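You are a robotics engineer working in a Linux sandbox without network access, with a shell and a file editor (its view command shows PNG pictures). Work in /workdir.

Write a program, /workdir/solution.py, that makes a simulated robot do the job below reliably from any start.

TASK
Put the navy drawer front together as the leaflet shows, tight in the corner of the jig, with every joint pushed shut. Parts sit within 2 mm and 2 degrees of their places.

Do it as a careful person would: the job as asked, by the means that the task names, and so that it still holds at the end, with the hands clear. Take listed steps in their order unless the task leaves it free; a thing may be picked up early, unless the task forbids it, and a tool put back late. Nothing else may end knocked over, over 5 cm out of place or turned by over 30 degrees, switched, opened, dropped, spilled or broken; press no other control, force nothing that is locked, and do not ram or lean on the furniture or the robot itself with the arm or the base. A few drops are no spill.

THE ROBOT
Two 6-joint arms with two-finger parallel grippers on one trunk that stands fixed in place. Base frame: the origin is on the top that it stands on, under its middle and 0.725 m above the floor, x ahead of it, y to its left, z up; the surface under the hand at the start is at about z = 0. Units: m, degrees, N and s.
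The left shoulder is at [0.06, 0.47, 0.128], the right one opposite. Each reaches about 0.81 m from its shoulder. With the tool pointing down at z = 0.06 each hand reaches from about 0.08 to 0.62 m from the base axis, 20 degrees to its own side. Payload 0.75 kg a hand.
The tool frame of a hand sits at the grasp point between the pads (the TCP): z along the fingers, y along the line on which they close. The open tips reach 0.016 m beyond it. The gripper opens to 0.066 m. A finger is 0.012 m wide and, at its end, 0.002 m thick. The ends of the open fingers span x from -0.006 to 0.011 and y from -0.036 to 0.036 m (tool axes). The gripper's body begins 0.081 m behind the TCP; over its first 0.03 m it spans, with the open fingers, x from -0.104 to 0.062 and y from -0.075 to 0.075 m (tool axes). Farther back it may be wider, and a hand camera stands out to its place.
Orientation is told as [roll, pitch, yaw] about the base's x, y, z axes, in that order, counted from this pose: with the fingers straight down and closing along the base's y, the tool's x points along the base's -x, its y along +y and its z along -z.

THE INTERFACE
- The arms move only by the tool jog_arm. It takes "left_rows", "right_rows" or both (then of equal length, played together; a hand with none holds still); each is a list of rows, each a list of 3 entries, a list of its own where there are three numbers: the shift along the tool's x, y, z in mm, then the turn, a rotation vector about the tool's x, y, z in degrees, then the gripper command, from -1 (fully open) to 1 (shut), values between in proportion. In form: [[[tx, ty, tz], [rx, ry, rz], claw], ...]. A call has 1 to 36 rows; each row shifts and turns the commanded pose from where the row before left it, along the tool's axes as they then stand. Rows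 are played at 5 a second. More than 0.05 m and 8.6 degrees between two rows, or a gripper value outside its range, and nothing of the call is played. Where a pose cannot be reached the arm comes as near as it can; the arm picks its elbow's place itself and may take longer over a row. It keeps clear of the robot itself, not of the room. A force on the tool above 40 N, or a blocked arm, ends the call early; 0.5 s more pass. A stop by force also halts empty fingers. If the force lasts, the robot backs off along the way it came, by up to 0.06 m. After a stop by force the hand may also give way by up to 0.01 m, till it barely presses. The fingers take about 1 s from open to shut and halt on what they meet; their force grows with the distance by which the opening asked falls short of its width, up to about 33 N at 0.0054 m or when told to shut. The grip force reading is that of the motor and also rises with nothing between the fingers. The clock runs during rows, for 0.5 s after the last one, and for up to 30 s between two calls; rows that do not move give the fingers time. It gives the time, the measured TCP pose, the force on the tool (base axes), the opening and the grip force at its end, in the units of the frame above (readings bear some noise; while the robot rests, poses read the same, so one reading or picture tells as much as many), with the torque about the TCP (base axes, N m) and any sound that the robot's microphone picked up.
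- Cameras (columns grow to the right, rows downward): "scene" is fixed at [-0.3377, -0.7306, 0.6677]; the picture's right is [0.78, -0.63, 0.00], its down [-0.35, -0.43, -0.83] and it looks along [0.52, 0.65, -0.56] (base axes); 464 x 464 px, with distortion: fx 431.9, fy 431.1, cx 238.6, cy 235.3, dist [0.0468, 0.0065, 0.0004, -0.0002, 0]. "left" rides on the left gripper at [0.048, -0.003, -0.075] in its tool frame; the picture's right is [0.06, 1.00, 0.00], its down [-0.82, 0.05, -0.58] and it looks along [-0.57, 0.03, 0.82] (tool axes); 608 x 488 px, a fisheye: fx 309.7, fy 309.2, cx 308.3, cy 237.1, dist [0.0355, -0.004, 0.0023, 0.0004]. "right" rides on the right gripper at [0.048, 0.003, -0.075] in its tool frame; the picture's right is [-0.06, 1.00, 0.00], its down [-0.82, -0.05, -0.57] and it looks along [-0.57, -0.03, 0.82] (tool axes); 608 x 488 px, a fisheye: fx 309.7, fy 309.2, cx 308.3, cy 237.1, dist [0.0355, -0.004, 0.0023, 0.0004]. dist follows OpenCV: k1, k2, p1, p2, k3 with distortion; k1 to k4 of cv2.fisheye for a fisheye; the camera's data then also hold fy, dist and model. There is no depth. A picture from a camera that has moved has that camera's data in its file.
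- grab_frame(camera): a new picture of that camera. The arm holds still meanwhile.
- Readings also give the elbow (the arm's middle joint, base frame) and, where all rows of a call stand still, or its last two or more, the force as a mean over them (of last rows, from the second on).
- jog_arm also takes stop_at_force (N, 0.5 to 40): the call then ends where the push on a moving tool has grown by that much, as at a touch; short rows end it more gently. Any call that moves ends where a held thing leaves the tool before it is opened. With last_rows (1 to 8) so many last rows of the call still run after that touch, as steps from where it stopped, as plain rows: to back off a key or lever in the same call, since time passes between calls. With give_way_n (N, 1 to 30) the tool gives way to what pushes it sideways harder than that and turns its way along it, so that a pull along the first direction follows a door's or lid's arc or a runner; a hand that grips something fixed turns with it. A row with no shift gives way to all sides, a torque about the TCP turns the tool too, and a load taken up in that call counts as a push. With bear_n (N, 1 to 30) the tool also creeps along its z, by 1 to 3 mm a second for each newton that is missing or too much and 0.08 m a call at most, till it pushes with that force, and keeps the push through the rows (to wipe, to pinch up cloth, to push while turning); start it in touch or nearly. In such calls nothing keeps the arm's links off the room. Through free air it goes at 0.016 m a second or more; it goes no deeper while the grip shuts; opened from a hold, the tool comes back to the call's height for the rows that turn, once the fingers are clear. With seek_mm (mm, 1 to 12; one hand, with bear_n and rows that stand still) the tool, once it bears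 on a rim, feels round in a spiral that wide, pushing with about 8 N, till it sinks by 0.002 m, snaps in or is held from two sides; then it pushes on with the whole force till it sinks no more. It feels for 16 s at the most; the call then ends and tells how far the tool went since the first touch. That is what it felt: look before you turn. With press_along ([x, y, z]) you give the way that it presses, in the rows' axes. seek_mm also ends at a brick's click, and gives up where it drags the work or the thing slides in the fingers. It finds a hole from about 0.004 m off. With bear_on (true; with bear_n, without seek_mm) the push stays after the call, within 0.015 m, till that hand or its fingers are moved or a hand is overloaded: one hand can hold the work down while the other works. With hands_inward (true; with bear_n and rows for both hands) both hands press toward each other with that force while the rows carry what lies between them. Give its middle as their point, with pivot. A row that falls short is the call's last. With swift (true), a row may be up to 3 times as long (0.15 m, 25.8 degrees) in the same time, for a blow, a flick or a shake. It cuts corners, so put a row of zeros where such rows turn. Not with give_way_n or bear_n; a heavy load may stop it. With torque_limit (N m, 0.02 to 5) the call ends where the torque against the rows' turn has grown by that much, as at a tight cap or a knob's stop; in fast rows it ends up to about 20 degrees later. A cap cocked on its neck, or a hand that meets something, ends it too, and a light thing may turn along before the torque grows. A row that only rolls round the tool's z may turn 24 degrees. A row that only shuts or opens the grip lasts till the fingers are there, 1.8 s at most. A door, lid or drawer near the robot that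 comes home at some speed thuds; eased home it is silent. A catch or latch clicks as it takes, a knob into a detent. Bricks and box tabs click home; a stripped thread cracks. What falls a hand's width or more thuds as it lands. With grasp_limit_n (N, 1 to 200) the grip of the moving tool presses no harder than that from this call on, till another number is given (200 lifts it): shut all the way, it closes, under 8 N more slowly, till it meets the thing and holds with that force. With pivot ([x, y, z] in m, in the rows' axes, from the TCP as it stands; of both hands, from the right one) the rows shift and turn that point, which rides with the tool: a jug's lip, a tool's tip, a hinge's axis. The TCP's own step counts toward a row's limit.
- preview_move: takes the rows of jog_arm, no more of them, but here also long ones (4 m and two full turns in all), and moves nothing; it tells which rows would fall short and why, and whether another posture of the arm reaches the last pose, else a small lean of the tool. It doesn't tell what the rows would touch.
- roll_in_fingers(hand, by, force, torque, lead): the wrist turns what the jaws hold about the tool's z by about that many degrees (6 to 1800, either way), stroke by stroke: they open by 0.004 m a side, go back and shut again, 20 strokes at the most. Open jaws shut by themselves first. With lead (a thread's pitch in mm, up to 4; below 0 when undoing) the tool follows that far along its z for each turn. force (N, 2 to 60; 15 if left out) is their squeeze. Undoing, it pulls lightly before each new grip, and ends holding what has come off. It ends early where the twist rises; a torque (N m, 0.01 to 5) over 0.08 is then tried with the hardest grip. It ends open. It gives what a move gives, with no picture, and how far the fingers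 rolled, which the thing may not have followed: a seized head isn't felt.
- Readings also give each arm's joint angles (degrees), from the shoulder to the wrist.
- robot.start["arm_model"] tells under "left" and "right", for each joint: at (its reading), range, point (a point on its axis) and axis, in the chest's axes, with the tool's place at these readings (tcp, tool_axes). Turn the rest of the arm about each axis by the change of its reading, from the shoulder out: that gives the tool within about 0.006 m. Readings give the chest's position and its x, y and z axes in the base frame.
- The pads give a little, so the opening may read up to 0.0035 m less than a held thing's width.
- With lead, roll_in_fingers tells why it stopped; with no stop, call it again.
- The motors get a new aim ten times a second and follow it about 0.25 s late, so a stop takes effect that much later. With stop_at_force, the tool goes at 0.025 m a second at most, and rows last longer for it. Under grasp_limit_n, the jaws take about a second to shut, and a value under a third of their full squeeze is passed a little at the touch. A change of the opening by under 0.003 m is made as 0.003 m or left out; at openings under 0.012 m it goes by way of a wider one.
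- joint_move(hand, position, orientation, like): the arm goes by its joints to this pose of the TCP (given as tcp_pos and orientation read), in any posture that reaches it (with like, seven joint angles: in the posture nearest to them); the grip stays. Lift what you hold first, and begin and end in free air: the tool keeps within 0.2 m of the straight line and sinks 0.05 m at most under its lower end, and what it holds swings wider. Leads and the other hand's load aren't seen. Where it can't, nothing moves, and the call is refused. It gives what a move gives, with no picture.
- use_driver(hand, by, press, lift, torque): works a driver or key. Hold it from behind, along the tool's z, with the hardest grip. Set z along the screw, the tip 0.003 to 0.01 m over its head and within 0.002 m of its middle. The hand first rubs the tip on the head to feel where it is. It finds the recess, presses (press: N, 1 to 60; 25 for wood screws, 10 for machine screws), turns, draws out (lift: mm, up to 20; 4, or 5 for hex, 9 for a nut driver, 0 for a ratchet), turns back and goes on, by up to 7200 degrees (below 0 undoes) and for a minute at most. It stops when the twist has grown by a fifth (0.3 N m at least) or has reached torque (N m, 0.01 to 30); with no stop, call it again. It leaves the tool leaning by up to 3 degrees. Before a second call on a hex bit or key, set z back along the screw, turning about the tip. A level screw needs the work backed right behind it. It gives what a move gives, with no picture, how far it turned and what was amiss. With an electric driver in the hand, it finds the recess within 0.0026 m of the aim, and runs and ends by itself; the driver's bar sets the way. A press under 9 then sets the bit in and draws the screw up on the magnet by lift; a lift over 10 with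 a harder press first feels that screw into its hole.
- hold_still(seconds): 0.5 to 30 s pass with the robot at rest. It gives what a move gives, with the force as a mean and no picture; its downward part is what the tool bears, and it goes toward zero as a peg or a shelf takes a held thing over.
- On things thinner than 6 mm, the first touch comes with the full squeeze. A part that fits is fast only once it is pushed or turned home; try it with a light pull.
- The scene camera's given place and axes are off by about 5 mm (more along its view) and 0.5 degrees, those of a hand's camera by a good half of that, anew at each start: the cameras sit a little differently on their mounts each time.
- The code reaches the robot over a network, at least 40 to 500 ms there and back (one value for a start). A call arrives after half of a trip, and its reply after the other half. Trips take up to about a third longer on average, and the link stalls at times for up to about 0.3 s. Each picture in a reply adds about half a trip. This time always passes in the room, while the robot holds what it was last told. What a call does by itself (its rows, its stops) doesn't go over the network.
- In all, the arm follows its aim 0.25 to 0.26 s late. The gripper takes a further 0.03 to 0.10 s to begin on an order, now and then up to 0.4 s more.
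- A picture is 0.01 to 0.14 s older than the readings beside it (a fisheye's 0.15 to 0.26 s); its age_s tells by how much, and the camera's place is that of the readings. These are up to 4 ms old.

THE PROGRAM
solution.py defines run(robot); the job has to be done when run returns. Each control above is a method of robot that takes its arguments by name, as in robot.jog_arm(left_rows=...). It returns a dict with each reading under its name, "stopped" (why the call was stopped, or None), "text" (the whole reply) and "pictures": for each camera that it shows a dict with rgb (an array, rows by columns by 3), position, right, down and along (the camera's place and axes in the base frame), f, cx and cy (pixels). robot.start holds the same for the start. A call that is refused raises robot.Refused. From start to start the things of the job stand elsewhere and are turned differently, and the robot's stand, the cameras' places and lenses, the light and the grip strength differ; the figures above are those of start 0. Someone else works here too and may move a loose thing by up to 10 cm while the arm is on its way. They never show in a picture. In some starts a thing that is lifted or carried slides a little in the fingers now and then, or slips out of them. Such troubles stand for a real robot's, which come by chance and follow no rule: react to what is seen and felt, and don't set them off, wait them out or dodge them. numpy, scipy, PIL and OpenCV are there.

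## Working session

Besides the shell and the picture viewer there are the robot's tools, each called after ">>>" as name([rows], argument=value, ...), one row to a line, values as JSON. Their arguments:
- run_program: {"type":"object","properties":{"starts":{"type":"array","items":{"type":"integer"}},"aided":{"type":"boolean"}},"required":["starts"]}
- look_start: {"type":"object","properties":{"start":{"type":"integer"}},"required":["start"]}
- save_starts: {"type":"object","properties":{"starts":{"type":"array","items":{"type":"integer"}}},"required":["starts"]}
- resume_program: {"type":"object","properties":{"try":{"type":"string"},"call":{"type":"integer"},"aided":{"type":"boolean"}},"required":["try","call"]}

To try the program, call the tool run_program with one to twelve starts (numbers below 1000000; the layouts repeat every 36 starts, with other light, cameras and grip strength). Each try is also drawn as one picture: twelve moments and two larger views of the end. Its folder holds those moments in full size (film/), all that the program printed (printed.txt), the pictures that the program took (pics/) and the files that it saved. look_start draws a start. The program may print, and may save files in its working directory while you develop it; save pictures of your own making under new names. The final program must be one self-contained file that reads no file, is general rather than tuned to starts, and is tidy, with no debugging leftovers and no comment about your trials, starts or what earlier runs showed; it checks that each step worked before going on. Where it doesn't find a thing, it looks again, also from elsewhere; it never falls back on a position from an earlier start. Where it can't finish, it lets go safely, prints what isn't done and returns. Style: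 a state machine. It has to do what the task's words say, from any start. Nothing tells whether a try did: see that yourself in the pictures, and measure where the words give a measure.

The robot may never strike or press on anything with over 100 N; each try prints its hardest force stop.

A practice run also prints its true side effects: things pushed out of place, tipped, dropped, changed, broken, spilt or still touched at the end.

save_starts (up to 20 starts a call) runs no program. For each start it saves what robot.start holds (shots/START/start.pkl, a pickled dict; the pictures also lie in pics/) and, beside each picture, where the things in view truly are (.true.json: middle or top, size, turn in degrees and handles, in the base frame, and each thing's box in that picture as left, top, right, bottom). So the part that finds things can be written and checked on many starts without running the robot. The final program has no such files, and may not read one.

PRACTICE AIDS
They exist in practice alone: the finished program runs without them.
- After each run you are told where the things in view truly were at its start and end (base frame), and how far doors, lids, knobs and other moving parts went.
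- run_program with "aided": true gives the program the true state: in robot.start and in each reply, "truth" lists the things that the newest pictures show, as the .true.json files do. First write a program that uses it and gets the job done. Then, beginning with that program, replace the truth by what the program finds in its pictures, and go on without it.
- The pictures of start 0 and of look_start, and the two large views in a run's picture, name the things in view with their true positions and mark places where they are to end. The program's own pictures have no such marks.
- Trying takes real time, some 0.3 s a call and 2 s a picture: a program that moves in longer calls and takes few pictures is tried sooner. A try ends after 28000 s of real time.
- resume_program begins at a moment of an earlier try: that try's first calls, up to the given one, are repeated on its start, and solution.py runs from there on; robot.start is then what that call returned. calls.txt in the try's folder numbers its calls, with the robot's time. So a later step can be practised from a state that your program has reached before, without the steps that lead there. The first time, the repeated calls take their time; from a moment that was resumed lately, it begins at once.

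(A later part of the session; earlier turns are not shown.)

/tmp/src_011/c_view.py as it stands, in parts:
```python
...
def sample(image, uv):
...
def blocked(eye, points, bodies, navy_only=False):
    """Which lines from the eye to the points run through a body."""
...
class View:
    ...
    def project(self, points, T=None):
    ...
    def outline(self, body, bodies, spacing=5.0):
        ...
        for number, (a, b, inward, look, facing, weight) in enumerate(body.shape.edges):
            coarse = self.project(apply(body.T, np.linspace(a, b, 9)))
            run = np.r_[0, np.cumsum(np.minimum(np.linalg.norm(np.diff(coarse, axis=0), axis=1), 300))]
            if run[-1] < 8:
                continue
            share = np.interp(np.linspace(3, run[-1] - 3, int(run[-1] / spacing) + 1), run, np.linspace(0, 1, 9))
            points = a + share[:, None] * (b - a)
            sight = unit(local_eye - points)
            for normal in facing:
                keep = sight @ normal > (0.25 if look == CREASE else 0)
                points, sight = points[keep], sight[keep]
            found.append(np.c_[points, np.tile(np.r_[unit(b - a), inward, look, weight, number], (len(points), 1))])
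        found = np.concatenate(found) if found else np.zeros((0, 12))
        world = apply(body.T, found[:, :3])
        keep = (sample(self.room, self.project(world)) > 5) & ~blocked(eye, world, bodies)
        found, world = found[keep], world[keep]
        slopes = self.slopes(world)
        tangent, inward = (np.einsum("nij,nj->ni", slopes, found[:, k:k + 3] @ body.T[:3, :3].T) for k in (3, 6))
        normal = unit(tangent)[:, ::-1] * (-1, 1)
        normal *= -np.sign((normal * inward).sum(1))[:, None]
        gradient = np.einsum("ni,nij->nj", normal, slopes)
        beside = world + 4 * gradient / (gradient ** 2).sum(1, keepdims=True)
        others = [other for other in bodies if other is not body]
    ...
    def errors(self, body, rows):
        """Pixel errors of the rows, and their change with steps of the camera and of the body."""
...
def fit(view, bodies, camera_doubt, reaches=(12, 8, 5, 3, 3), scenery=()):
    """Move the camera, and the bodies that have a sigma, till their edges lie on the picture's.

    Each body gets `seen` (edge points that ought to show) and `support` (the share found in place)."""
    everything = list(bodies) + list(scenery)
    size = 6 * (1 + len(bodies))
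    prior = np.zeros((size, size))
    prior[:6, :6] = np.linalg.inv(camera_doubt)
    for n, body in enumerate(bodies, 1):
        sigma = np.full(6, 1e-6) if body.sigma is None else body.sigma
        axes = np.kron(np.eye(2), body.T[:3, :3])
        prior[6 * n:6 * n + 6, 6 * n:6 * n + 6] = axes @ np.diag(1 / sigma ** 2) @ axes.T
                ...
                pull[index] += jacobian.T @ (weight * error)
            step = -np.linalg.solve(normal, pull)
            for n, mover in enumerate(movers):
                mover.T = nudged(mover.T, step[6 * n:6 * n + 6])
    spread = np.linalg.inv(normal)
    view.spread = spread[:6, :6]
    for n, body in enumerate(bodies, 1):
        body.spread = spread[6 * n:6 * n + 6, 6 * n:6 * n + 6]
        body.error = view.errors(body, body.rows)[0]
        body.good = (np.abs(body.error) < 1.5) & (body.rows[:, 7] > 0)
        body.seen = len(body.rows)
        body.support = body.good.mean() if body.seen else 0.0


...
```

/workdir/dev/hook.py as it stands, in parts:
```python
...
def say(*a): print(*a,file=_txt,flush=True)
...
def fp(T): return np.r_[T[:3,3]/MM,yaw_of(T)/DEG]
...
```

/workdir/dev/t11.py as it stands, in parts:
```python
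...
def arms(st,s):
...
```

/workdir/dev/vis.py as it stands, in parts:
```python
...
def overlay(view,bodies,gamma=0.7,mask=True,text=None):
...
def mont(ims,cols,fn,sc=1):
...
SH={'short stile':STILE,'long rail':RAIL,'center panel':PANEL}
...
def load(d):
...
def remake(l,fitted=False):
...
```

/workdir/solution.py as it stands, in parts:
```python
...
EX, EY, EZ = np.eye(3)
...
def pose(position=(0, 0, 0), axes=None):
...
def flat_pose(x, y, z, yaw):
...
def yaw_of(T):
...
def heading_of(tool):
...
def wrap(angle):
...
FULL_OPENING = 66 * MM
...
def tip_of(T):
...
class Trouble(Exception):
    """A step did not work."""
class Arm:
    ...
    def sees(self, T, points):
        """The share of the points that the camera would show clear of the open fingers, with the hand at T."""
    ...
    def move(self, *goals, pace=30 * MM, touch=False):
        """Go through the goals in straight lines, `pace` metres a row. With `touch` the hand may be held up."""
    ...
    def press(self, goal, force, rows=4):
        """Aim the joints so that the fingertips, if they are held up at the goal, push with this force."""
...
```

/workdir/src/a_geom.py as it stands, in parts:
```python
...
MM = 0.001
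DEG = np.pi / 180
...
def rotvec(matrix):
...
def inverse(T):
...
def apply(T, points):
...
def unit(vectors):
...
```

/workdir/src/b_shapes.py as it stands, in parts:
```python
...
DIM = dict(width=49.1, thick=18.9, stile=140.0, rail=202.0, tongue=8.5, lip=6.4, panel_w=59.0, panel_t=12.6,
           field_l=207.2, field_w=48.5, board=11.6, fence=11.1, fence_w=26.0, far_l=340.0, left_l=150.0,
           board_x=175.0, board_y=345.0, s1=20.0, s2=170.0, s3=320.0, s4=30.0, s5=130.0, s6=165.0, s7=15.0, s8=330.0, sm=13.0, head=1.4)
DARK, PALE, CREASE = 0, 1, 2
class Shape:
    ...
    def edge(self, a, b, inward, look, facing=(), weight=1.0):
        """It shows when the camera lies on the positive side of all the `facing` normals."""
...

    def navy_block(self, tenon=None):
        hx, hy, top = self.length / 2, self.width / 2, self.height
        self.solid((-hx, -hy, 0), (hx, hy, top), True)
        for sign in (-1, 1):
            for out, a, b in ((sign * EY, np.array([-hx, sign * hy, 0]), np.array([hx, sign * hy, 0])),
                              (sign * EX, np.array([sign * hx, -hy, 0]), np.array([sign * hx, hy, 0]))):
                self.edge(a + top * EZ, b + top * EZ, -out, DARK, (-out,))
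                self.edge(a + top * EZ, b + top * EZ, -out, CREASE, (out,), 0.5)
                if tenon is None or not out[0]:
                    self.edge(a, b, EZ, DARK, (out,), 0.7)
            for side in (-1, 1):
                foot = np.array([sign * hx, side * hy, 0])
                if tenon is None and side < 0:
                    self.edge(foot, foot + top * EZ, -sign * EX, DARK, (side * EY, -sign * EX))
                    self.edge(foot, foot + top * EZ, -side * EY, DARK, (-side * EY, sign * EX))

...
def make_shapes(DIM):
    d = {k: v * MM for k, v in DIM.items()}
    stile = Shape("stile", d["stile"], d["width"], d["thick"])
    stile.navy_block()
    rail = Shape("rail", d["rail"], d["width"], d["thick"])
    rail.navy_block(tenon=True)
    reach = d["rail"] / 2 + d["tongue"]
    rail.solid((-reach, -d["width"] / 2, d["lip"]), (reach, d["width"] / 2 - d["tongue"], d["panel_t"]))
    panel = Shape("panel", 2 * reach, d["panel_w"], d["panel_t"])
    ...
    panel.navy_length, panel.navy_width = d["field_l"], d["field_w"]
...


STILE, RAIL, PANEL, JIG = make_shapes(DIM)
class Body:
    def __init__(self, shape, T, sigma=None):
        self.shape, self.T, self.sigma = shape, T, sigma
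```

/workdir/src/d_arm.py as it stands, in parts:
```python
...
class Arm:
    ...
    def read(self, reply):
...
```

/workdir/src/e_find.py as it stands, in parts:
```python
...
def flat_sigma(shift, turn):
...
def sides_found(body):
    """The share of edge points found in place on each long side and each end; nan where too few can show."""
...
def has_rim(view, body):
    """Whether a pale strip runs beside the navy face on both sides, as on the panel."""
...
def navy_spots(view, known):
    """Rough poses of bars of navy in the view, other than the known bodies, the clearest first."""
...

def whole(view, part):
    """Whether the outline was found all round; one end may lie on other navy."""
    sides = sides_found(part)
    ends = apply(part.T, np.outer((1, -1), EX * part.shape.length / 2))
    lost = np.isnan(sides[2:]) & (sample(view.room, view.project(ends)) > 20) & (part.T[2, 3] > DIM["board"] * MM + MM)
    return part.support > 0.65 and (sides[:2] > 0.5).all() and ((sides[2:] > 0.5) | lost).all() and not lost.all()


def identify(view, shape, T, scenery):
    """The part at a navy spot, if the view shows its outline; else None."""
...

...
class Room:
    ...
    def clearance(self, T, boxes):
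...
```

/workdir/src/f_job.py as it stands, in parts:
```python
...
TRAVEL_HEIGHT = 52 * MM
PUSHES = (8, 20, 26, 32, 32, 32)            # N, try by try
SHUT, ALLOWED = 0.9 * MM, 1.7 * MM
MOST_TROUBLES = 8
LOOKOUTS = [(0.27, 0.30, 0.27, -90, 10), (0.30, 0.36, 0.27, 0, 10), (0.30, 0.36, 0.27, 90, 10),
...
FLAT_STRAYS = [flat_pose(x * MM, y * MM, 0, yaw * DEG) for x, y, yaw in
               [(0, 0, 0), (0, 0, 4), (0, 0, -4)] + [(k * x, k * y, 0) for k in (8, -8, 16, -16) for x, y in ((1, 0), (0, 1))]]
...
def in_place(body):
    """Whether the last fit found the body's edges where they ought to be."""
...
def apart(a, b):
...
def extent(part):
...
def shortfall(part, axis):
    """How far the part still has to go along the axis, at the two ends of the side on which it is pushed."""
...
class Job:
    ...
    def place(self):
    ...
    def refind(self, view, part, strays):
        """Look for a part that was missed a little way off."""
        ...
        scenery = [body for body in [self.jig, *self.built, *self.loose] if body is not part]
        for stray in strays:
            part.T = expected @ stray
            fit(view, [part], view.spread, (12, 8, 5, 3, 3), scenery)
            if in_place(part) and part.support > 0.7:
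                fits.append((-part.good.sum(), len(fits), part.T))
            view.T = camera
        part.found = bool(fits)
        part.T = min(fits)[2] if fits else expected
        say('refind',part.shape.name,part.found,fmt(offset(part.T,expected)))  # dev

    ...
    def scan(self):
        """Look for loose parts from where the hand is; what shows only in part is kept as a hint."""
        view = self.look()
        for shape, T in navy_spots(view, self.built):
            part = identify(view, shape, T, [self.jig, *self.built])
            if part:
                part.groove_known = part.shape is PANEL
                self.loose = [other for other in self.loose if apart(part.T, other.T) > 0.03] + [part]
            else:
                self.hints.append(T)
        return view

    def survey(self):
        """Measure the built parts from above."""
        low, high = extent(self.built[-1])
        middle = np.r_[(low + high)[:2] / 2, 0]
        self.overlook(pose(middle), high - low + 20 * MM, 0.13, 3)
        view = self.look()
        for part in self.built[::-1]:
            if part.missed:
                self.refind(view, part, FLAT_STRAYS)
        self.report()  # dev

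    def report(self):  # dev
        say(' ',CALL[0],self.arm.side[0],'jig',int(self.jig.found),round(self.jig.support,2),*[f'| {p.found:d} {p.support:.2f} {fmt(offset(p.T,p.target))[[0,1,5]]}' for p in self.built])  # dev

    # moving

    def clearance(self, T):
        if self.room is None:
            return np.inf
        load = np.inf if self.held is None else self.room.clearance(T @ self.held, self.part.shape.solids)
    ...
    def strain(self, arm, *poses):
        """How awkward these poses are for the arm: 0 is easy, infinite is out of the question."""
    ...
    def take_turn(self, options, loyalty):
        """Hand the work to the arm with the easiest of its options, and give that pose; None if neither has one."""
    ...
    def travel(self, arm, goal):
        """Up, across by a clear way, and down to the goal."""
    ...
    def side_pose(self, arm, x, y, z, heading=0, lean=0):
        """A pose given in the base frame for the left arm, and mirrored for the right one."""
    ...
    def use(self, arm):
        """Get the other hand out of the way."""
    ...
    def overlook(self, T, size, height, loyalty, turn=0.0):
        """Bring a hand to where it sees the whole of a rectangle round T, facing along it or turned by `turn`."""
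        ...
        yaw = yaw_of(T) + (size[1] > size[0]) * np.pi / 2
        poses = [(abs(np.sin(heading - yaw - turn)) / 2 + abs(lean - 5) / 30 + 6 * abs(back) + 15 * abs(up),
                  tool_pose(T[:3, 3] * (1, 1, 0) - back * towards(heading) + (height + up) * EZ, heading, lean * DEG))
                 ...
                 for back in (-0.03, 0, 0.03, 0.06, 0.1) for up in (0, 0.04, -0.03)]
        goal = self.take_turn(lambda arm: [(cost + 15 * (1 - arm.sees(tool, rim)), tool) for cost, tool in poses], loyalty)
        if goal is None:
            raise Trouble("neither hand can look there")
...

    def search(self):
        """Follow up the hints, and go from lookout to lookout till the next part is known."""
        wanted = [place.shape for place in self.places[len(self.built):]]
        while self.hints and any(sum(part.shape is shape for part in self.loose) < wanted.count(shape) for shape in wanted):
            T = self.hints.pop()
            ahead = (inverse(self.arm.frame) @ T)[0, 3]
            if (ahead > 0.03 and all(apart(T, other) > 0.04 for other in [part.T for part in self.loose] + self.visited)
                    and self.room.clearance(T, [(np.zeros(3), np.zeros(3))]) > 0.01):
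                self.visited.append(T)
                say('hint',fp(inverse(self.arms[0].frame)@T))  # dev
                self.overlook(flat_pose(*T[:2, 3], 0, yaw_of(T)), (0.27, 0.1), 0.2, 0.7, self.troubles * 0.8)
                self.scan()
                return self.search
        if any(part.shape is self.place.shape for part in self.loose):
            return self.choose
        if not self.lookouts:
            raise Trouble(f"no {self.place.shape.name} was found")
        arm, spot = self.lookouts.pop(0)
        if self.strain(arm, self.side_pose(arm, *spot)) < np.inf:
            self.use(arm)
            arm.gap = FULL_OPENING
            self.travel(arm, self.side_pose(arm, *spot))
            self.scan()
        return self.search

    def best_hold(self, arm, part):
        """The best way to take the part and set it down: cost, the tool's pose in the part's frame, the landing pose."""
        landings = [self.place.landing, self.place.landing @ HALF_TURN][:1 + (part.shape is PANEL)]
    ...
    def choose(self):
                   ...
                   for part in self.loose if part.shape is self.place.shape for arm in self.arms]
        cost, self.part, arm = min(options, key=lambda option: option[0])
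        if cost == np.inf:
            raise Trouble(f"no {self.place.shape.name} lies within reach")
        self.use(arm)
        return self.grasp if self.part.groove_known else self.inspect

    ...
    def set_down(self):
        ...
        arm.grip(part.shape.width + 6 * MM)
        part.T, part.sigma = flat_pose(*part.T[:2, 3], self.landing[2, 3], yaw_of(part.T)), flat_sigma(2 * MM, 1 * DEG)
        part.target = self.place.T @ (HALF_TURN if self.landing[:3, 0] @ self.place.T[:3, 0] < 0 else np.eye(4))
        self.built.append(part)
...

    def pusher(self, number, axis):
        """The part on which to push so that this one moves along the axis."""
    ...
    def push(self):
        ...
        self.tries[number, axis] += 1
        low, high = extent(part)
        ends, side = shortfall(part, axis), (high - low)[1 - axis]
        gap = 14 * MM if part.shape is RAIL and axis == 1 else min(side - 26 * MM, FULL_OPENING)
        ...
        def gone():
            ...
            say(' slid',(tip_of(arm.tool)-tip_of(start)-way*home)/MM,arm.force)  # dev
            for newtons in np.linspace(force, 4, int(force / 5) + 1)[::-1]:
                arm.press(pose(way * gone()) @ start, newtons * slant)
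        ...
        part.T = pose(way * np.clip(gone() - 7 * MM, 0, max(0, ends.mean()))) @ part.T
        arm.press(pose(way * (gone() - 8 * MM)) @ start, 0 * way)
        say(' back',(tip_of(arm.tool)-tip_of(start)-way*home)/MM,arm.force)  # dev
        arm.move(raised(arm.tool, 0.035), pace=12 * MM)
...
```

View /workdir/v/a.png

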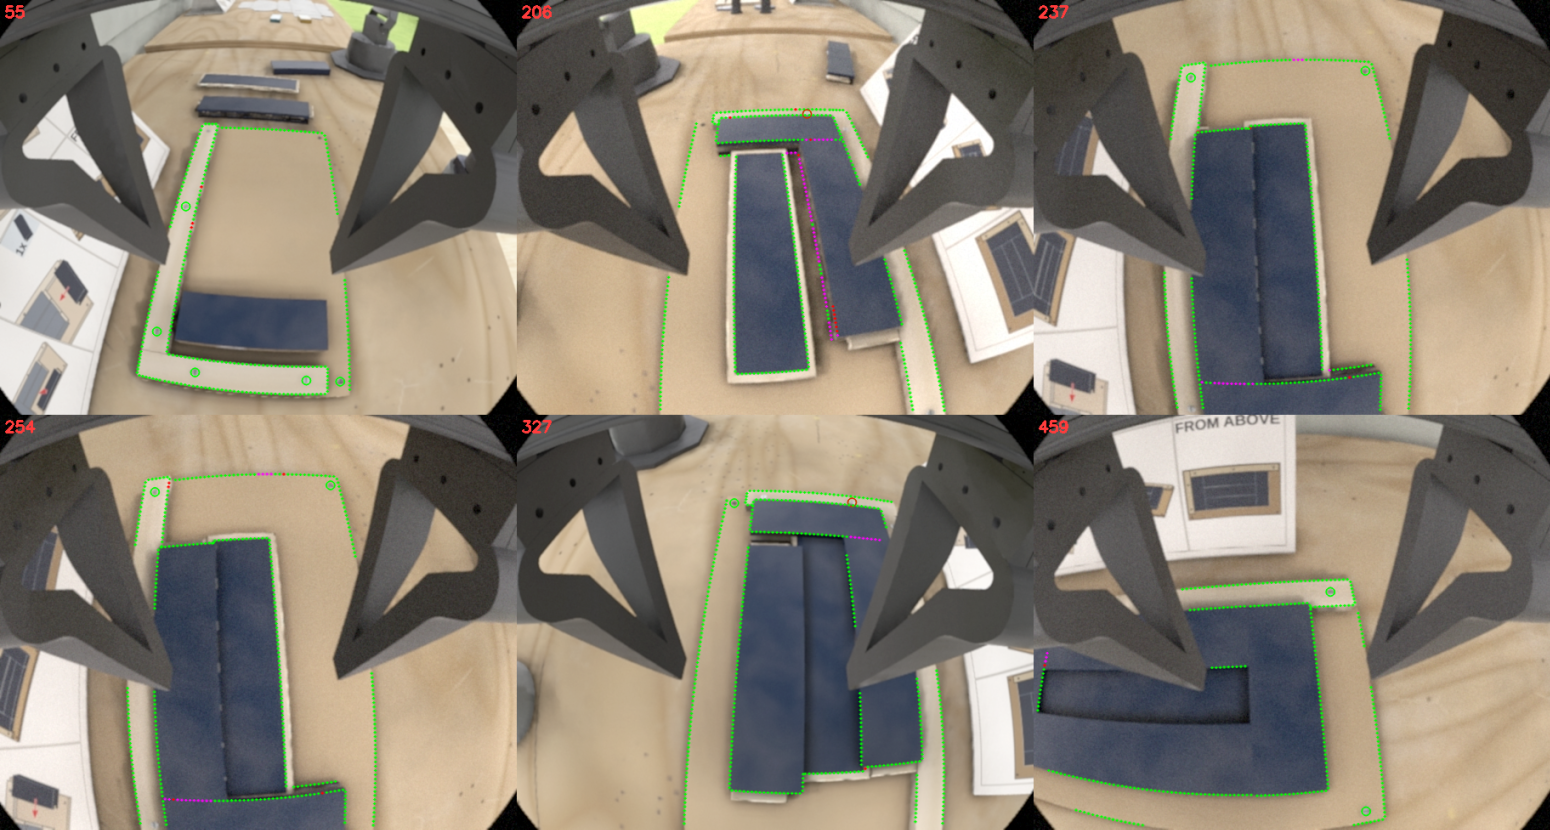

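```bash
cd /workdir; cat > dev/forces.py <<'E'
import sys,re,numpy as np
for d in sys.argv[1:]:
    print(d);row=None
    for l in open(d+'/log.txt'):
        n=[float(x) for x in re.findall(r'-?\d+\.?\d*',l)]
        if l.startswith('shove'):
            ax=int(n[1]);row=f"{l.split()[1][0]} p{int(n[0])} a{ax} go {n[-1]:4.1f}:" if n[2]>10 else None
        elif row and l.startswith(' slid'): row+=f" s{n[ax]:.1f}({-n[3+ax]:.0f})"
        elif row and l.startswith(' press'): row+=f" {n[0]:.0f}:{n[1+ax]:.1f}({-n[7+ax]:.0f})"
        elif row and 'STOP' in l: row+=' STOP'
        elif row and l.startswith(' back'): print(' ',row);row=None
E
python3 dev/forces.py runs/012_start{13,1,3}; grep -hE 'TROUBLE|refind' runs/012_start{1,3}/log.txt
cat > /tmp/a.py <<'E'
exec(open('dev/vis.py').read())
LOG,st=load('runs/012_start4')
ims=[]
for c in (55,69):
    l=[l for l in LOG if l['call']>=c][0];v=remake(l);v.T=l['fits'][0]['T']
    jig=Body(JIG,np.eye(4));B=[]
    for shape,T in navy_spots(v,[]):
        p=identify(v,shape,T,[jig]);print(c,shape.name,T[:3,3],p and (p.shape.name,p.T[:3,3]/MM,rotvec(p.T[:3,:3])/DEG,p.support,sides_found(p)))
        if p:B.append(p)
    print([(t['name'],t['centre']) for t in l['truth']],(inverse(l['frame'])@v.T)[:3,3])
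    ims.append(overlay(v,B,mask=False))
mont(ims,2,'v/a.png',1.2)
E
OMP_NUM_THREADS=1 python3 /tmp/a.py
```

```text
runs/012_start13
  r p1 a1 go 17.4: s-3.4(11) 4:-2.6(-3) 8:-2.4(4) 12:0.3(2) 16:1.4(12) 20:1.6(17)
  l p2 a0 go 23.9: s-4.7(6) 4:-4.7(4) 8:-3.1(5) 12:2.1(12) 16:3.2(18) 20:3.1(21)
  r p2 a1 go 15.1: s-7.5(18) 4:-5.5(1) 8:-5.5(6) 12:-5.4(9) 16:-5.3(10) 20:-4.3(18)
  r p2 a1 go  5.3: s-4.7(12) 4:-4.6(2) 8:-4.5(4) 13:-4.5(9) 17:-4.3(15) 22:-2.2(16) 26:1.7(22)
  l p3 a0 go 20.3: s-5.3(5) 4:-5.3(2) 8:-4.1(5) 12:2.9(7) 16:4.4(17) 20:4.4(21)
  r p3 a1 go 16.1: s-7.0(16) 4:-6.2(-1) 8:-6.2(5) 12:-5.3(7) 16:-5.0(14) 20:-4.7(18)
  r p3 a1 go  5.8: s-5.3(10) 4:-5.1(-1) 8:-5.1(5) 13:-5.1(6) 17:-5.0(11) 22:-3.6(16) 26:-0.9(18)
  r p4 a1 go 19.0: s-2.7(9) 4:-2.3(-0) 8:-2.2(6) 12:-2.2(7) 16:-2.1(9) 20:-2.0(17)
  r p4 a1 go  1.4: s-1.2(7) 4:-1.2(-0) 8:-0.8(3) 13:-0.6(10) 17:-0.6(13) 22:1.3(16) 26:1.4(26)
runs/012_start1
  r p1 a1 go 15.2: s-5.4(13) 4:-4.9(-1) 8:-4.4(4) 12:-3.5(13) 16:-2.1(18) 20:1.2(16)
  l p1 a0 go  0.0: s-0.8(6) 4:-0.6(4) 8:-0.5(6) 12:-0.5(12) 16:-0.4(17) 20:-0.3(17)
  l p2 a0 go 23.0: s-5.8(7) 4:-4.4(1) 8:-2.8(6) 12:2.4(9) 16:2.8(17) 20:2.9(23)
  r p2 a1 go 13.5: s-8.5(16) 4:-7.6(-2) 8:-6.5(2) 12:-5.4(6) 16:-4.3(15) 20:-3.5(21)
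  r p2 a1 go  4.9: s-3.2(11) 4:-3.3(-0) 8:-3.2(3) 13:-3.3(13) 17:-3.2(18) 22:-0.8(15) 26:2.5(24)
  l p3 a0 go 18.5: s-7.0(7) 4:-6.8(2) 8:-6.2(4) 12:-0.6(6) 16:1.4(15) 20:1.7(22)
  r p3 a1 go 16.1: s-8.3(17) 4:-7.0(-2) 8:-6.6(4) 12:-5.7(8) 16:-5.1(16) 20:-4.1(16)
  r p3 a1 go  5.9: s-4.6(15) 4:-4.6(1) 8:-4.5(6) 13:-4.5(10) 17:-4.4(12) 22:-3.1(15) 26:-0.1(20)
  r p3 a1 go  1.8: s-0.7(8) 4:-0.9(3) 9:-0.9(6) 13:-0.8(13) 18:-0.8(18) 23:-0.4(21) 27:0.5(21) 32:1.3(32)
  r p4 a1 go 20.0: s-0.9(5) 4:-0.5(-0) 8:-0.5(4) 12:-0.4(7) 16:-0.4(12) 20:-0.2(15)
runs/012_start3
  r p1 a1 go  8.8: s-6.1(15) 4:-5.1(-2) 8:-5.0(9) 12:-3.8(9) 16:-3.4(14) 20:-0.9(14)
  r p1 a1 go  1.4: s-1.2(4) 4:-1.1(-2) 8:-1.1(2) 13:-1.0(11) 17:-1.0(16) 22:0.8(14) 26:1.1(19)
  l p2 a0 go 23.3: s-5.0(5) 4:-2.9(2) 8:2.1(3) 12:2.6(13) 16:2.8(19) 20:2.9(22)
  r p2 a1 go 16.6: s-6.3(14) 4:-5.9(-2) 8:-5.8(3) 12:-4.6(6) 16:-2.5(11) 20:1.2(18)
  l p3 a0 go 21.1: s-7.4(6) 4:-7.0(2) 8:-4.6(4) 12:0.9(8) 16:1.1(16) 20:1.7(20)
  r p3 a1 go 15.3: s-6.1(15) 4:-5.5(-1) 8:-5.4(2) 12:-5.3(7) 16:-4.8(13) 20:-2.7(14)
  r p3 a1 go  3.8: s-3.4(9) 4:-3.4(1) 8:-3.3(4) 13:-3.3(7) 17:-2.6(12) 22:0.6(13) 26:0.6(27)
  r p4 a1 go 20.7: s-1.8(6) 4:-0.7(-3) 8:-0.6(3) 12:-0.5(8) 16:-0.4(12) 20:-0.3(20)
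refind rail False [0. 0. 0. 0. 0. 0.]
refind stile False [0. 0. 0. 0. 0. 0.]
refind rail False [0. 0. 0. 0. 0. 0.]
refind stile True [ 0.4 10.8 -0.   0.  -0.   0.4]
55 stile [-0.08 -0.04  0.  ] None
[('short stile', [0.259, -0.375, 0.01]), ('short stile', [0.332, 0.201, 0.022]), ('long rail', [0.492, 0.495, 0.01]), ('long rail', [0.357, -0.171, 0.01]), ('center panel', [0.378, -0.282, 0.006]), ('leaflet', [0.586, 0.152, 0.133])] [0.32 0.24 0.28]
69 rail [0.08 0.25 0.  ] ('rail', array([ 82.08, 254.23,  -0.  ]), array([-0.  , -0.  , 76.19]), np.float64(0.9487179487179487), array([0.87, 1.  , 1.  , 1.  ]))
[('short stile', [0.259, -0.375, 0.01]), ('short stile', [0.332, 0.201, 0.022]), ('long rail', [0.492, 0.495, 0.01]), ('long rail', [0.357, -0.171, 0.01]), ('center panel', [0.378, -0.282, 0.006]), ('leaflet', [0.586, 0.152, 0.133])] [0.46 0.48 0.27]
```

View /workdir/v/a.png

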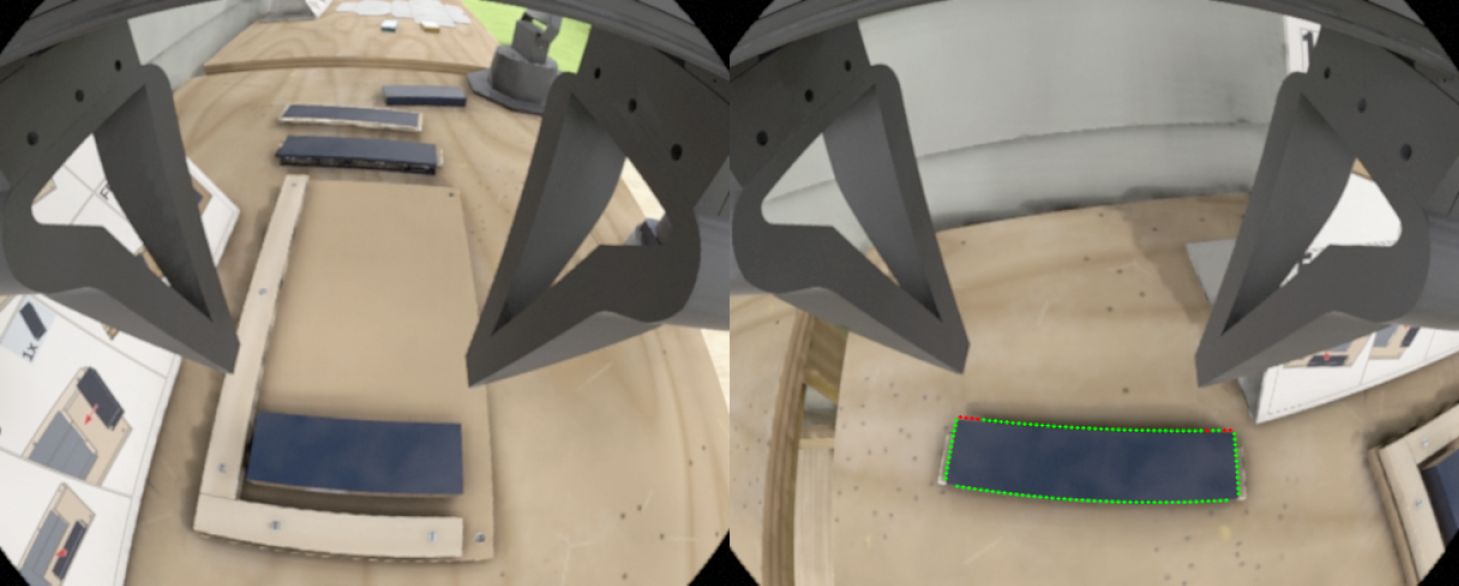

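```bash
cd /workdir; cat > /tmp/a.py <<'E'
exec(open('dev/vis.py').read())
LOG,st=load('runs/012_start4')
ims=[]
_w=whole
def whole(v,p):
    r=_w(v,p);print(p.shape.name,p.T[:3,3]/MM,p.support,sides_found(p),r,has_rim(v,p));ims.append(overlay(v,[p],mask=False)[280:,150:450]);return r
for c in (55,):
    l=[l for l in LOG if l['call']>=c][0];v=remake(l);v.T=l['fits'][0]['T']
    jig=Body(JIG,np.eye(4));B=[]
    for shape,T in navy_spots(v,[]):
        p=identify(v,shape,T,[jig])
mont(ims,3,'v/a.png',1.6)
E
OMP_NUM_THREADS=1 python3 /tmp/a.py
```

```text
stile [-81.38 -42.21   0.  ] 0.7894736842105263 [nan  1.  0.  1.] False False
stile [-78.46 -39.19  11.79] 0.6304347826086957 [0. 1. 1. 1.] False False
stile [-78.39 -38.63  11.6 ] 0.6304347826086957 [0. 1. 1. 1.] False False
stile [-78.49 -38.76  11.6 ] 0.6304347826086957 [0. 1. 1. 1.] False False
stile [-78.29 -38.98  11.81] 0.6304347826086957 [0. 1. 1. 1.] False False
stile [-78.38 -38.62  11.6 ] 0.6304347826086957 [0. 1. 1. 1.] False False
stile [-74.89 -36.89  24.  ] 0.6145833333333334 [0.   1.   0.85 1.  ] False False
stile [-78.08 -38.88  11.83] 0.6304347826086957 [0. 1. 1. 1.] False False
stile [-78.37 -38.61  11.6 ] 0.6304347826086957 [0. 1. 1. 1.] False False
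```

```bash
cd /workdir; cat > /tmp/a.py <<'E'
exec(open('dev/vis.py').read())
SHP={x.name:x for x in(STILE,RAIL,PANEL,JIG)}
R={}
for d in glob.glob('runs/012_start*'):
    LOG,st=load(d)
    for l in LOG:
        if not l['fits']: continue
        v=remake(l);f=l['fits'][0];v.T=f['T']
        for nm,t0,T,sg,rows,sup in f['bodies']:
            if nm in('jig','panel') or abs(T[2,3]-.0116)>.002 or sup<.4 or not len(rows): continue
            b=Body(SHP[nm],T);rows=rows.astype(float);e=v.errors(b,rows)[0]
            eye=apply(inverse(T),v.T[:3,3])
            for r,k in zip(rows,e):
                a,bb,inw,look,facing,w=b.shape.edges[int(r[8])]
                if len(facing)!=1: continue
                fa=unit(eye-r[:3])@facing[0]
                side='end' if facing[0][0] else 'groove' if r[1]>0 else 'plain'
                kind='crease' if look==CREASE else 'foot' if inw[2] else 'top'
                R.setdefault((kind,side,nm if side=='end' else ''),[]).append((fa,r[7]>0 and abs(k)<1.5,k))
bins=[0,.05,.1,.15,.2,.25,.3,.4,.5,.7,1]
for k in sorted(R):
    a=np.array(R[k]);i=np.digitize(a[:,0],bins)
    print(k,' '.join(f"{bins[j-1]}:{a[i==j,1].mean():.2f}/{np.median(a[(i==j)&(a[:,1]>0),2]) if a[i==j,1].any() else 0:.1f}" for j in range(1,len(bins)) if (i==j).sum()>20))
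E
OMP_NUM_THREADS=1 python3 /tmp/a.py
```

```text
('crease', 'end', 'rail') 0.25:0.49/0.1 0.3:0.94/0.0 0.4:0.97/0.0 0.5:1.00/0.1 0.7:0.98/0.1
('crease', 'end', 'stile') 0.25:0.63/0.2 0.3:0.91/0.0 0.4:0.80/0.1 0.5:0.73/-0.0
('crease', 'groove', '') 0.25:0.74/-0.0 0.3:0.83/-0.1 0.4:0.75/-0.0 0.5:0.93/-0.0 0.7:0.77/-0.0
('crease', 'plain', '') 0.3:0.35/0.3 0.4:0.78/0.0 0.5:0.54/0.2
('foot', 'end', 'stile') 0.15:0.25/-0.3 0.25:1.00/0.1 0.4:1.00/0.2
('foot', 'groove', '') 0.15:0.22/0.8 0.2:0.48/0.5 0.25:0.24/1.0 0.3:0.37/0.0 0.4:0.81/-0.0 0.5:0.80/0.2 0.7:0.85/0.1
('foot', 'plain', '') 0.3:0.99/0.1 0.4:1.00/-0.0
('top', 'end', 'rail') 0.1:1.00/0.0 0.15:1.00/0.0 0.2:0.99/-0.0 0.25:1.00/-0.0 0.3:1.00/0.0 0.4:0.99/-0.0 0.5:1.00/-0.1 0.7:0.65/-0.0
('top', 'end', 'stile') 0:0.98/-0.0 0.05:1.00/-0.1 0.1:1.00/-0.2 0.15:0.98/-0.1 0.2:0.99/-0.1 0.25:0.99/-0.2 0.3:1.00/-0.2 0.4:0.93/-0.3 0.5:1.00/0.0 0.7:0.99/0.1
('top', 'groove', '') 0.05:1.00/-0.1 0.1:1.00/-0.1 0.15:1.00/-0.1 0.2:1.00/-0.0 0.25:1.00/-0.0 0.3:0.98/-0.0 0.5:0.72/-0.1 0.7:0.69/-0.2
('top', 'plain', '') 0.05:1.00/-0.0 0.1:1.00/-0.0 0.15:1.00/-0.0 0.2:1.00/-0.0 0.25:1.00/0.0 0.3:1.00/0.0 0.4:0.96/0.0 0.5:1.00/-0.0 0.7:0.99/0.0
```

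```bash
cd /workdir; ls -l --time-style=full-iso runs/012_start*/solution.py runs/012_start*/log.txt | cut -c30-; python3 - <<'E'
def sub(f,a,b):
    s=open(f).read(); assert s.count(a)==1,(f,a,s.count(a)); open(f,'w').write(s.replace(a,b))
def between(f,a,b,new):
    s=open(f).read(); i=s.index(a); j=s.index(b,i); open(f,'w').write(s[:i]+new+s[j:])
f='src/b_shapes.py'
sub(f,'''    def navy_block(self, tenon=None):
''','''    def navy_block(self, tenon=0.0):
        """`tenon` is the height of a tenon's top, on which the block's ends then stand."""
''')
sub(f,'''                if tenon is None or not out[0]:
                    self.edge(a, b, EZ, DARK, (out,), 0.7)
''','''                if tenon and out[0]:
                    a, b = a + tenon * EZ, b + tenon * EZ - DIM["tongue"] * MM * EY
                self.edge(a, b, EZ, DARK, (out,), 0.7)
''')
sub(f,"if tenon is None and side < 0:","if not tenon and side < 0:")
sub(f,'rail.navy_block(tenon=True)','rail.navy_block(d["panel_t"])')
sub(f,'''        self.shape, self.T, self.sigma = shape, T, sigma
''','''        self.shape, self.T, self.sigma = shape, T, sigma
        self.groove_known = shape is PANEL
''')
f='src/c_view.py'
sub(f,'''            for normal in facing:
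                keep = sight @ normal > (0.25 if look == CREASE else 0)
                points, sight = points[keep], sight[keep]
''','''            for normal in facing:
                under_groove = inward[2] and (normal[1] > 0 or normal[1] < 0 and not body.groove_known)
                keep = sight @ normal > (0.25 if look == CREASE else 0.4 if under_groove else 0)
                if look == CREASE:
                    keep &= ~blocked(eye, apply(body.T, points + normal * MM - 3 * MM * EZ), bodies)
                points, sight = points[keep], sight[keep]
''')
sub(f,'''        body.error = view.errors(body, body.rows)[0]
        body.good = (np.abs(body.error) < 1.5) & (body.rows[:, 7] > 0)
''','''        creases = [number for number, edge in enumerate(body.shape.edges) if edge[3] == CREASE]
        body.rows = body.rows[~np.isin(body.rows[:, 8], creases)]
        body.error = view.errors(body, body.rows)[0]
        body.good = (np.abs(body.error) < 1.5) & (body.rows[:, 7] > 0)
''')
sub(f,"Each body gets `seen` (edge points that ought to show) and `support` (the share found in place).",
      "Each body gets `seen` (edge points that ought to show, faint creases aside) and `support` (the share found in place).")
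f='src/e_find.py'
between(f,'def whole(','def identify(','''def whole(view, part):
    """Whether all of the part is in view and its outline was found; one side may be too slanted or lie on other navy."""
    middles = apply(part.T, np.array([EY, -EY, EX, -EX]) * (part.shape.navy_length, part.shape.navy_width, 0) / 2)
    sides, in_view = sides_found(part), sample(view.room, view.project(middles)) > 10
    excused = np.isnan(sides) & in_view & np.r_[True, True, [part.T[2, 3] > (DIM["board"] + 1) * MM] * 2]
    return part.support > 0.7 and ((sides > 0.5) | excused).all() and not excused[:2].all() and not excused[2:].all()


''')
f='src/f_job.py'
sub(f,'''PUSHES = (8, 20, 26, 32, 32, 32)            # N, try by try
SHUT, ALLOWED = 0.9 * MM, 1.7 * MM
''','''LIGHT, FIRM = 8, (26, 34, 42, 42, 42)       # N; firm pushes grow try by try
SHUT, ALLOWED = 0.7 * MM, 1.5 * MM
''')
between(f,'''        view = self.look()
        for shape, T in navy_spots''','    def report(self)','''        view = self.look()
        for shape, T in navy_spots(view, self.built):
            part = identify(view, shape, T, [self.jig, *self.built])
            if part:
                twins = [other for other in self.loose if apart(part.T, other.T) < (0.12 if other.shape is part.shape else 0.03)]
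                self.loose = [other for other in self.loose if other not in twins or other.view is view] + [part]
                part.view = view
            else:
                self.hints.append(T)
        return view

    def survey(self, part, turn):
        """Measure the built parts from where this one shows well."""
        low, high = extent(part)
        self.overlook(pose(np.r_[(low + high)[:2] / 2, 0]), high - low + 20 * MM, 0.13, 3, turn)
        for each in self.built:
            each.sigma = flat_sigma(2 * MM, 1 * DEG)
        view = self.look()
        if part.missed:
            self.refind(view, part, FLAT_STRAYS)
        self.report()  # dev
        for each in self.built:
            each.sigma = None
            if each.found:
                each.measured |= np.sqrt(np.diag(each.spread)[:2]) < 0.7 * MM
            each.T = pose([min(0, shortfall(each, axis).mean()) for axis in (0, 1)] + [0]) @ each.T
        say('   measured',[p.measured*1 for p in self.built])  # dev

''')
between(f,'''        for stray in strays:''','''        say('refind''','''        for stray in strays:
            part.T = expected @ stray
            fit(view, [part], view.spread, (12, 8, 5, 3, 3), scenery)
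            if in_place(part) and part.support > 0.8 and part.seen > 40:
                fits.append((-part.good.sum(), len(fits), part.T, part.spread))
            view.T = camera
        part.found = bool(fits)
        part.T, part.spread = min(fits)[2:] if fits else (expected, part.spread)
''')
sub(f,'''        goal = self.take_turn(lambda arm: [(cost + 15 * (1 - arm.sees(tool, rim)), tool) for cost, tool in poses], loyalty)
''','''
        def options(arm):
            facing = heading_of(arm.tool)
            return [(cost + 15 * (1 - arm.sees(tool, rim)) + abs(wrap(heading_of(tool) - facing)) / 5, tool) for cost, tool in poses]
        goal = self.take_turn(options, loyalty)
''')
sub(f,"poses = [(abs(np.sin(heading - yaw - turn)) / 2 +","poses = [(abs(np.sin(heading - yaw - turn)) * (3 if turn else 0.5) +")
between(f,'    def search(self):','    def best_hold','''    def search(self):
        """Follow up a hint or go to a lookout, till all parts are known."""
        wanted = [place.shape for place in self.places[len(self.built):]]
        if all(sum(part.shape is shape for part in self.loose) >= wanted.count(shape) for shape in wanted):
            return self.choose
        while self.hints:
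            T = self.hints.pop()
            T = flat_pose(*T[:2, 3], 0, yaw_of(T))
            visits = sum(apart(T, other) < 0.05 for other in self.visited)
            if (visits < 2 and all(apart(T, part.T) > 0.04 for part in self.loose) and (inverse(self.arm.frame) @ T)[0, 3] > 0.03
                    and self.room.clearance(T, [(np.zeros(3), np.zeros(3))]) > 0.01):
                self.visited.append(T)
                say('hint',fp(inverse(self.arms[0].frame)@T))  # dev
                self.overlook(T, (0.27, 0.1), 0.2, 0.7, visits * (1 + self.troubles % 3) * np.pi / 4)
                self.scan()
                return self.search
        if not self.lookouts:
            return self.choose
        arm, spot = self.lookouts.pop(0)
        if self.strain(arm, self.side_pose(arm, *spot)) < np.inf:
            self.use(arm)
            arm.gap = FULL_OPENING
            self.travel(arm, self.side_pose(arm, *spot))
            self.scan()
        return self.search

''')
sub(f,'''        cost, self.part, arm = min(options, key=lambda option: option[0])
        if cost == np.inf:
            raise Trouble(f"no {self.place.shape.name} lies within reach")
        self.use(arm)
''','''        cost, part, arm = min(options, key=lambda option: option[0], default=(np.inf, None, None))
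        if cost == np.inf:
            self.loose = [other for other in self.loose if other.shape is not self.place.shape]
            raise Trouble(f"no {self.place.shape.name} was found within reach")
        self.use(arm)
        self.part = part
''')
sub(f,'''        part.T, part.sigma = flat_pose(*part.T[:2, 3], self.landing[2, 3], yaw_of(part.T)), flat_sigma(2 * MM, 1 * DEG)
''','''        part.T, part.sigma = flat_pose(*part.T[:2, 3], self.landing[2, 3], yaw_of(part.T)), None
        part.measured, part.joins = np.zeros(2, bool), self.place.joins
''')
between(f,'    def pusher(self','''        low, high = extent(part)
        ends, side''','''    def exposed(self):
        """The built parts and axes that are open to a push, the newest part first; the rest lies behind these."""
        last = len(self.built) - 1
        pairs = [(last, 0), (last, 1)] + [(number, 1) for number in range(last - 1, 0, -1) if last < 4]
        return pairs + [(3, 0)] * (last == 4) + [(0, 0)] * (last > 0)

    def check(self):
        """Measure what is built, and pick the next push, if one is needed."""
        done = len(self.built) == len(self.places)
        for number, axis in self.exposed():
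            part, tries = self.built[number], self.tries[number, axis]
            newest = part is self.built[-1]
            for turn in np.array([0, 2, 1]) * np.pi / 4:
                if (newest or done) and not part.measured[axis]:
                    self.survey(part, turn)
            if newest and not part.measured[axis]:
                self.part = self.built.pop()
                raise Trouble(f"the {self.place.name} is not where it was put")
            if part.measured[axis] and shortfall(part, axis).max() > (SHUT if tries < 2 else ALLOWED):
                if tries == len(FIRM):
                    return self.give_up
                spread = np.ptp([shortfall(each, axis).max() for each in self.built if each.measured[axis]])
                firm = spread > SHUT and (axis in part.joins or not newest or tries > 0) or tries > 1
                self.order = number, axis, FIRM[tries] if firm else LIGHT
                return self.push
        return self.finish if done else self.search

    def push(self):
        """Push a part with the fingertips toward the far fence (axis 0) or the left one (axis 1)."""
        number, axis, force = self.order
        part, way, across = self.built[number], np.eye(3)[axis], np.eye(3)[1 - axis]
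        self.tries[number, axis] += 1
''')
sub(f,'''        self.look()
        self.report()  # dev
        arm.gap = gap
''','''        self.look()
        self.report()  # dev
        for each in self.built:
            each.measured[:] = False
        arm.gap = gap
''')
sub(f,"for newtons in np.linspace(force, 4, int(force / 5) + 1)[::-1]:","for newtons in np.linspace(LIGHT, force, round((force - LIGHT) / 6) + 1):")
sub(f,'''        arm.press(pose(way * (gone() - 8 * MM)) @ start, 0 * way)
''','''        arm.press(arm.tool, 0 * way)
        say(' eased',(tip_of(arm.tool)-tip_of(start)-way*home)/MM,arm.force)  # dev
        arm.move(pose(-7 * MM * way + 2 * MM * EZ) @ arm.tool, pace=4 * MM)
''')
E
python3 dev/build.py dev/hook.py
cat > /tmp/a.py <<'E'
exec(open('dev/vis.py').read())
# identification on all scans of earlier runs, against the truth
n=0;ok=0
for d in sorted(glob.glob('runs/01[12]_start*')):
    LOG,st=load(d)
    for l in LOG:
        if l['opening']<.06 or l['expected'][2,3]<.2 or not l['fits'] or l['call']<8 or l['call']>100: continue
        v=remake(l);v.T=l['fits'][0]['T'];jig=Body(JIG,np.eye(4))
        for shape,T in navy_spots(v,[]):
            p=identify(v,shape,T,[jig]);n+=1
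            if p:
                c=(inverse(l['frame'])@p.T)[:2,3]
                e=min(np.linalg.norm(c-t['centre'][:2]) for t in l['truth'] if SH.get(t['name']) is p.shape)
                ok+=1
                if e>.05 or p.T[2,3]>.001: print(d,l['call'],p.shape.name,round(e,3),p.T[:3,3])
print(n,ok)
E
OMP_NUM_THREADS=1 python3 /tmp/a.py
```

```text
6 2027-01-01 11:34:26.933618454 +0000 runs/012_start1/log.txt
8 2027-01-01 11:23:56.657733578 +0000 runs/012_start1/solution.py
5 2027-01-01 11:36:39.769624805 +0000 runs/012_start13/log.txt
8 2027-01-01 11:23:56.122698901 +0000 runs/012_start13/solution.py
3 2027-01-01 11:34:22.193618228 +0000 runs/012_start3/log.txt
8 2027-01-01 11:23:55.912056897 +0000 runs/012_start3/solution.py
7 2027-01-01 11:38:49.141630989 +0000 runs/012_start4/log.txt
8 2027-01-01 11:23:56.425744372 +0000 runs/012_start4/solution.py
1527 lines
runs/012_start1 54 stile 0.014 [-0.08 -0.04  0.01]
runs/012_start1 66 stile 0.014 [-0.07 -0.04  0.01]
runs/012_start1 77 stile 0.014 [-0.07 -0.02  0.01]
runs/012_start13 75 stile 0.014 [-0.08 -0.04  0.01]
runs/012_start13 87 stile 0.014 [-0.07 -0.04  0.01]
runs/012_start13 98 stile 0.015 [-0.07 -0.02  0.01]
runs/012_start3 57 stile 0.014 [-0.08 -0.04  0.01]
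runs/012_start3 68 stile 0.016 [-0.07 -0.04  0.01]
runs/012_start3 79 stile 0.015 [-0.07 -0.02  0.01]
runs/012_start4 16 panel 0.05 [-0.03 -0.52 -0.  ]
runs/012_start4 55 stile 0.019 [-0.08 -0.04  0.01]
runs/012_start4 63 stile 0.018 [-0.08 -0.04  0.01]
runs/012_start4 93 stile 0.019 [-0.08 -0.04  0.01]
196 89
```

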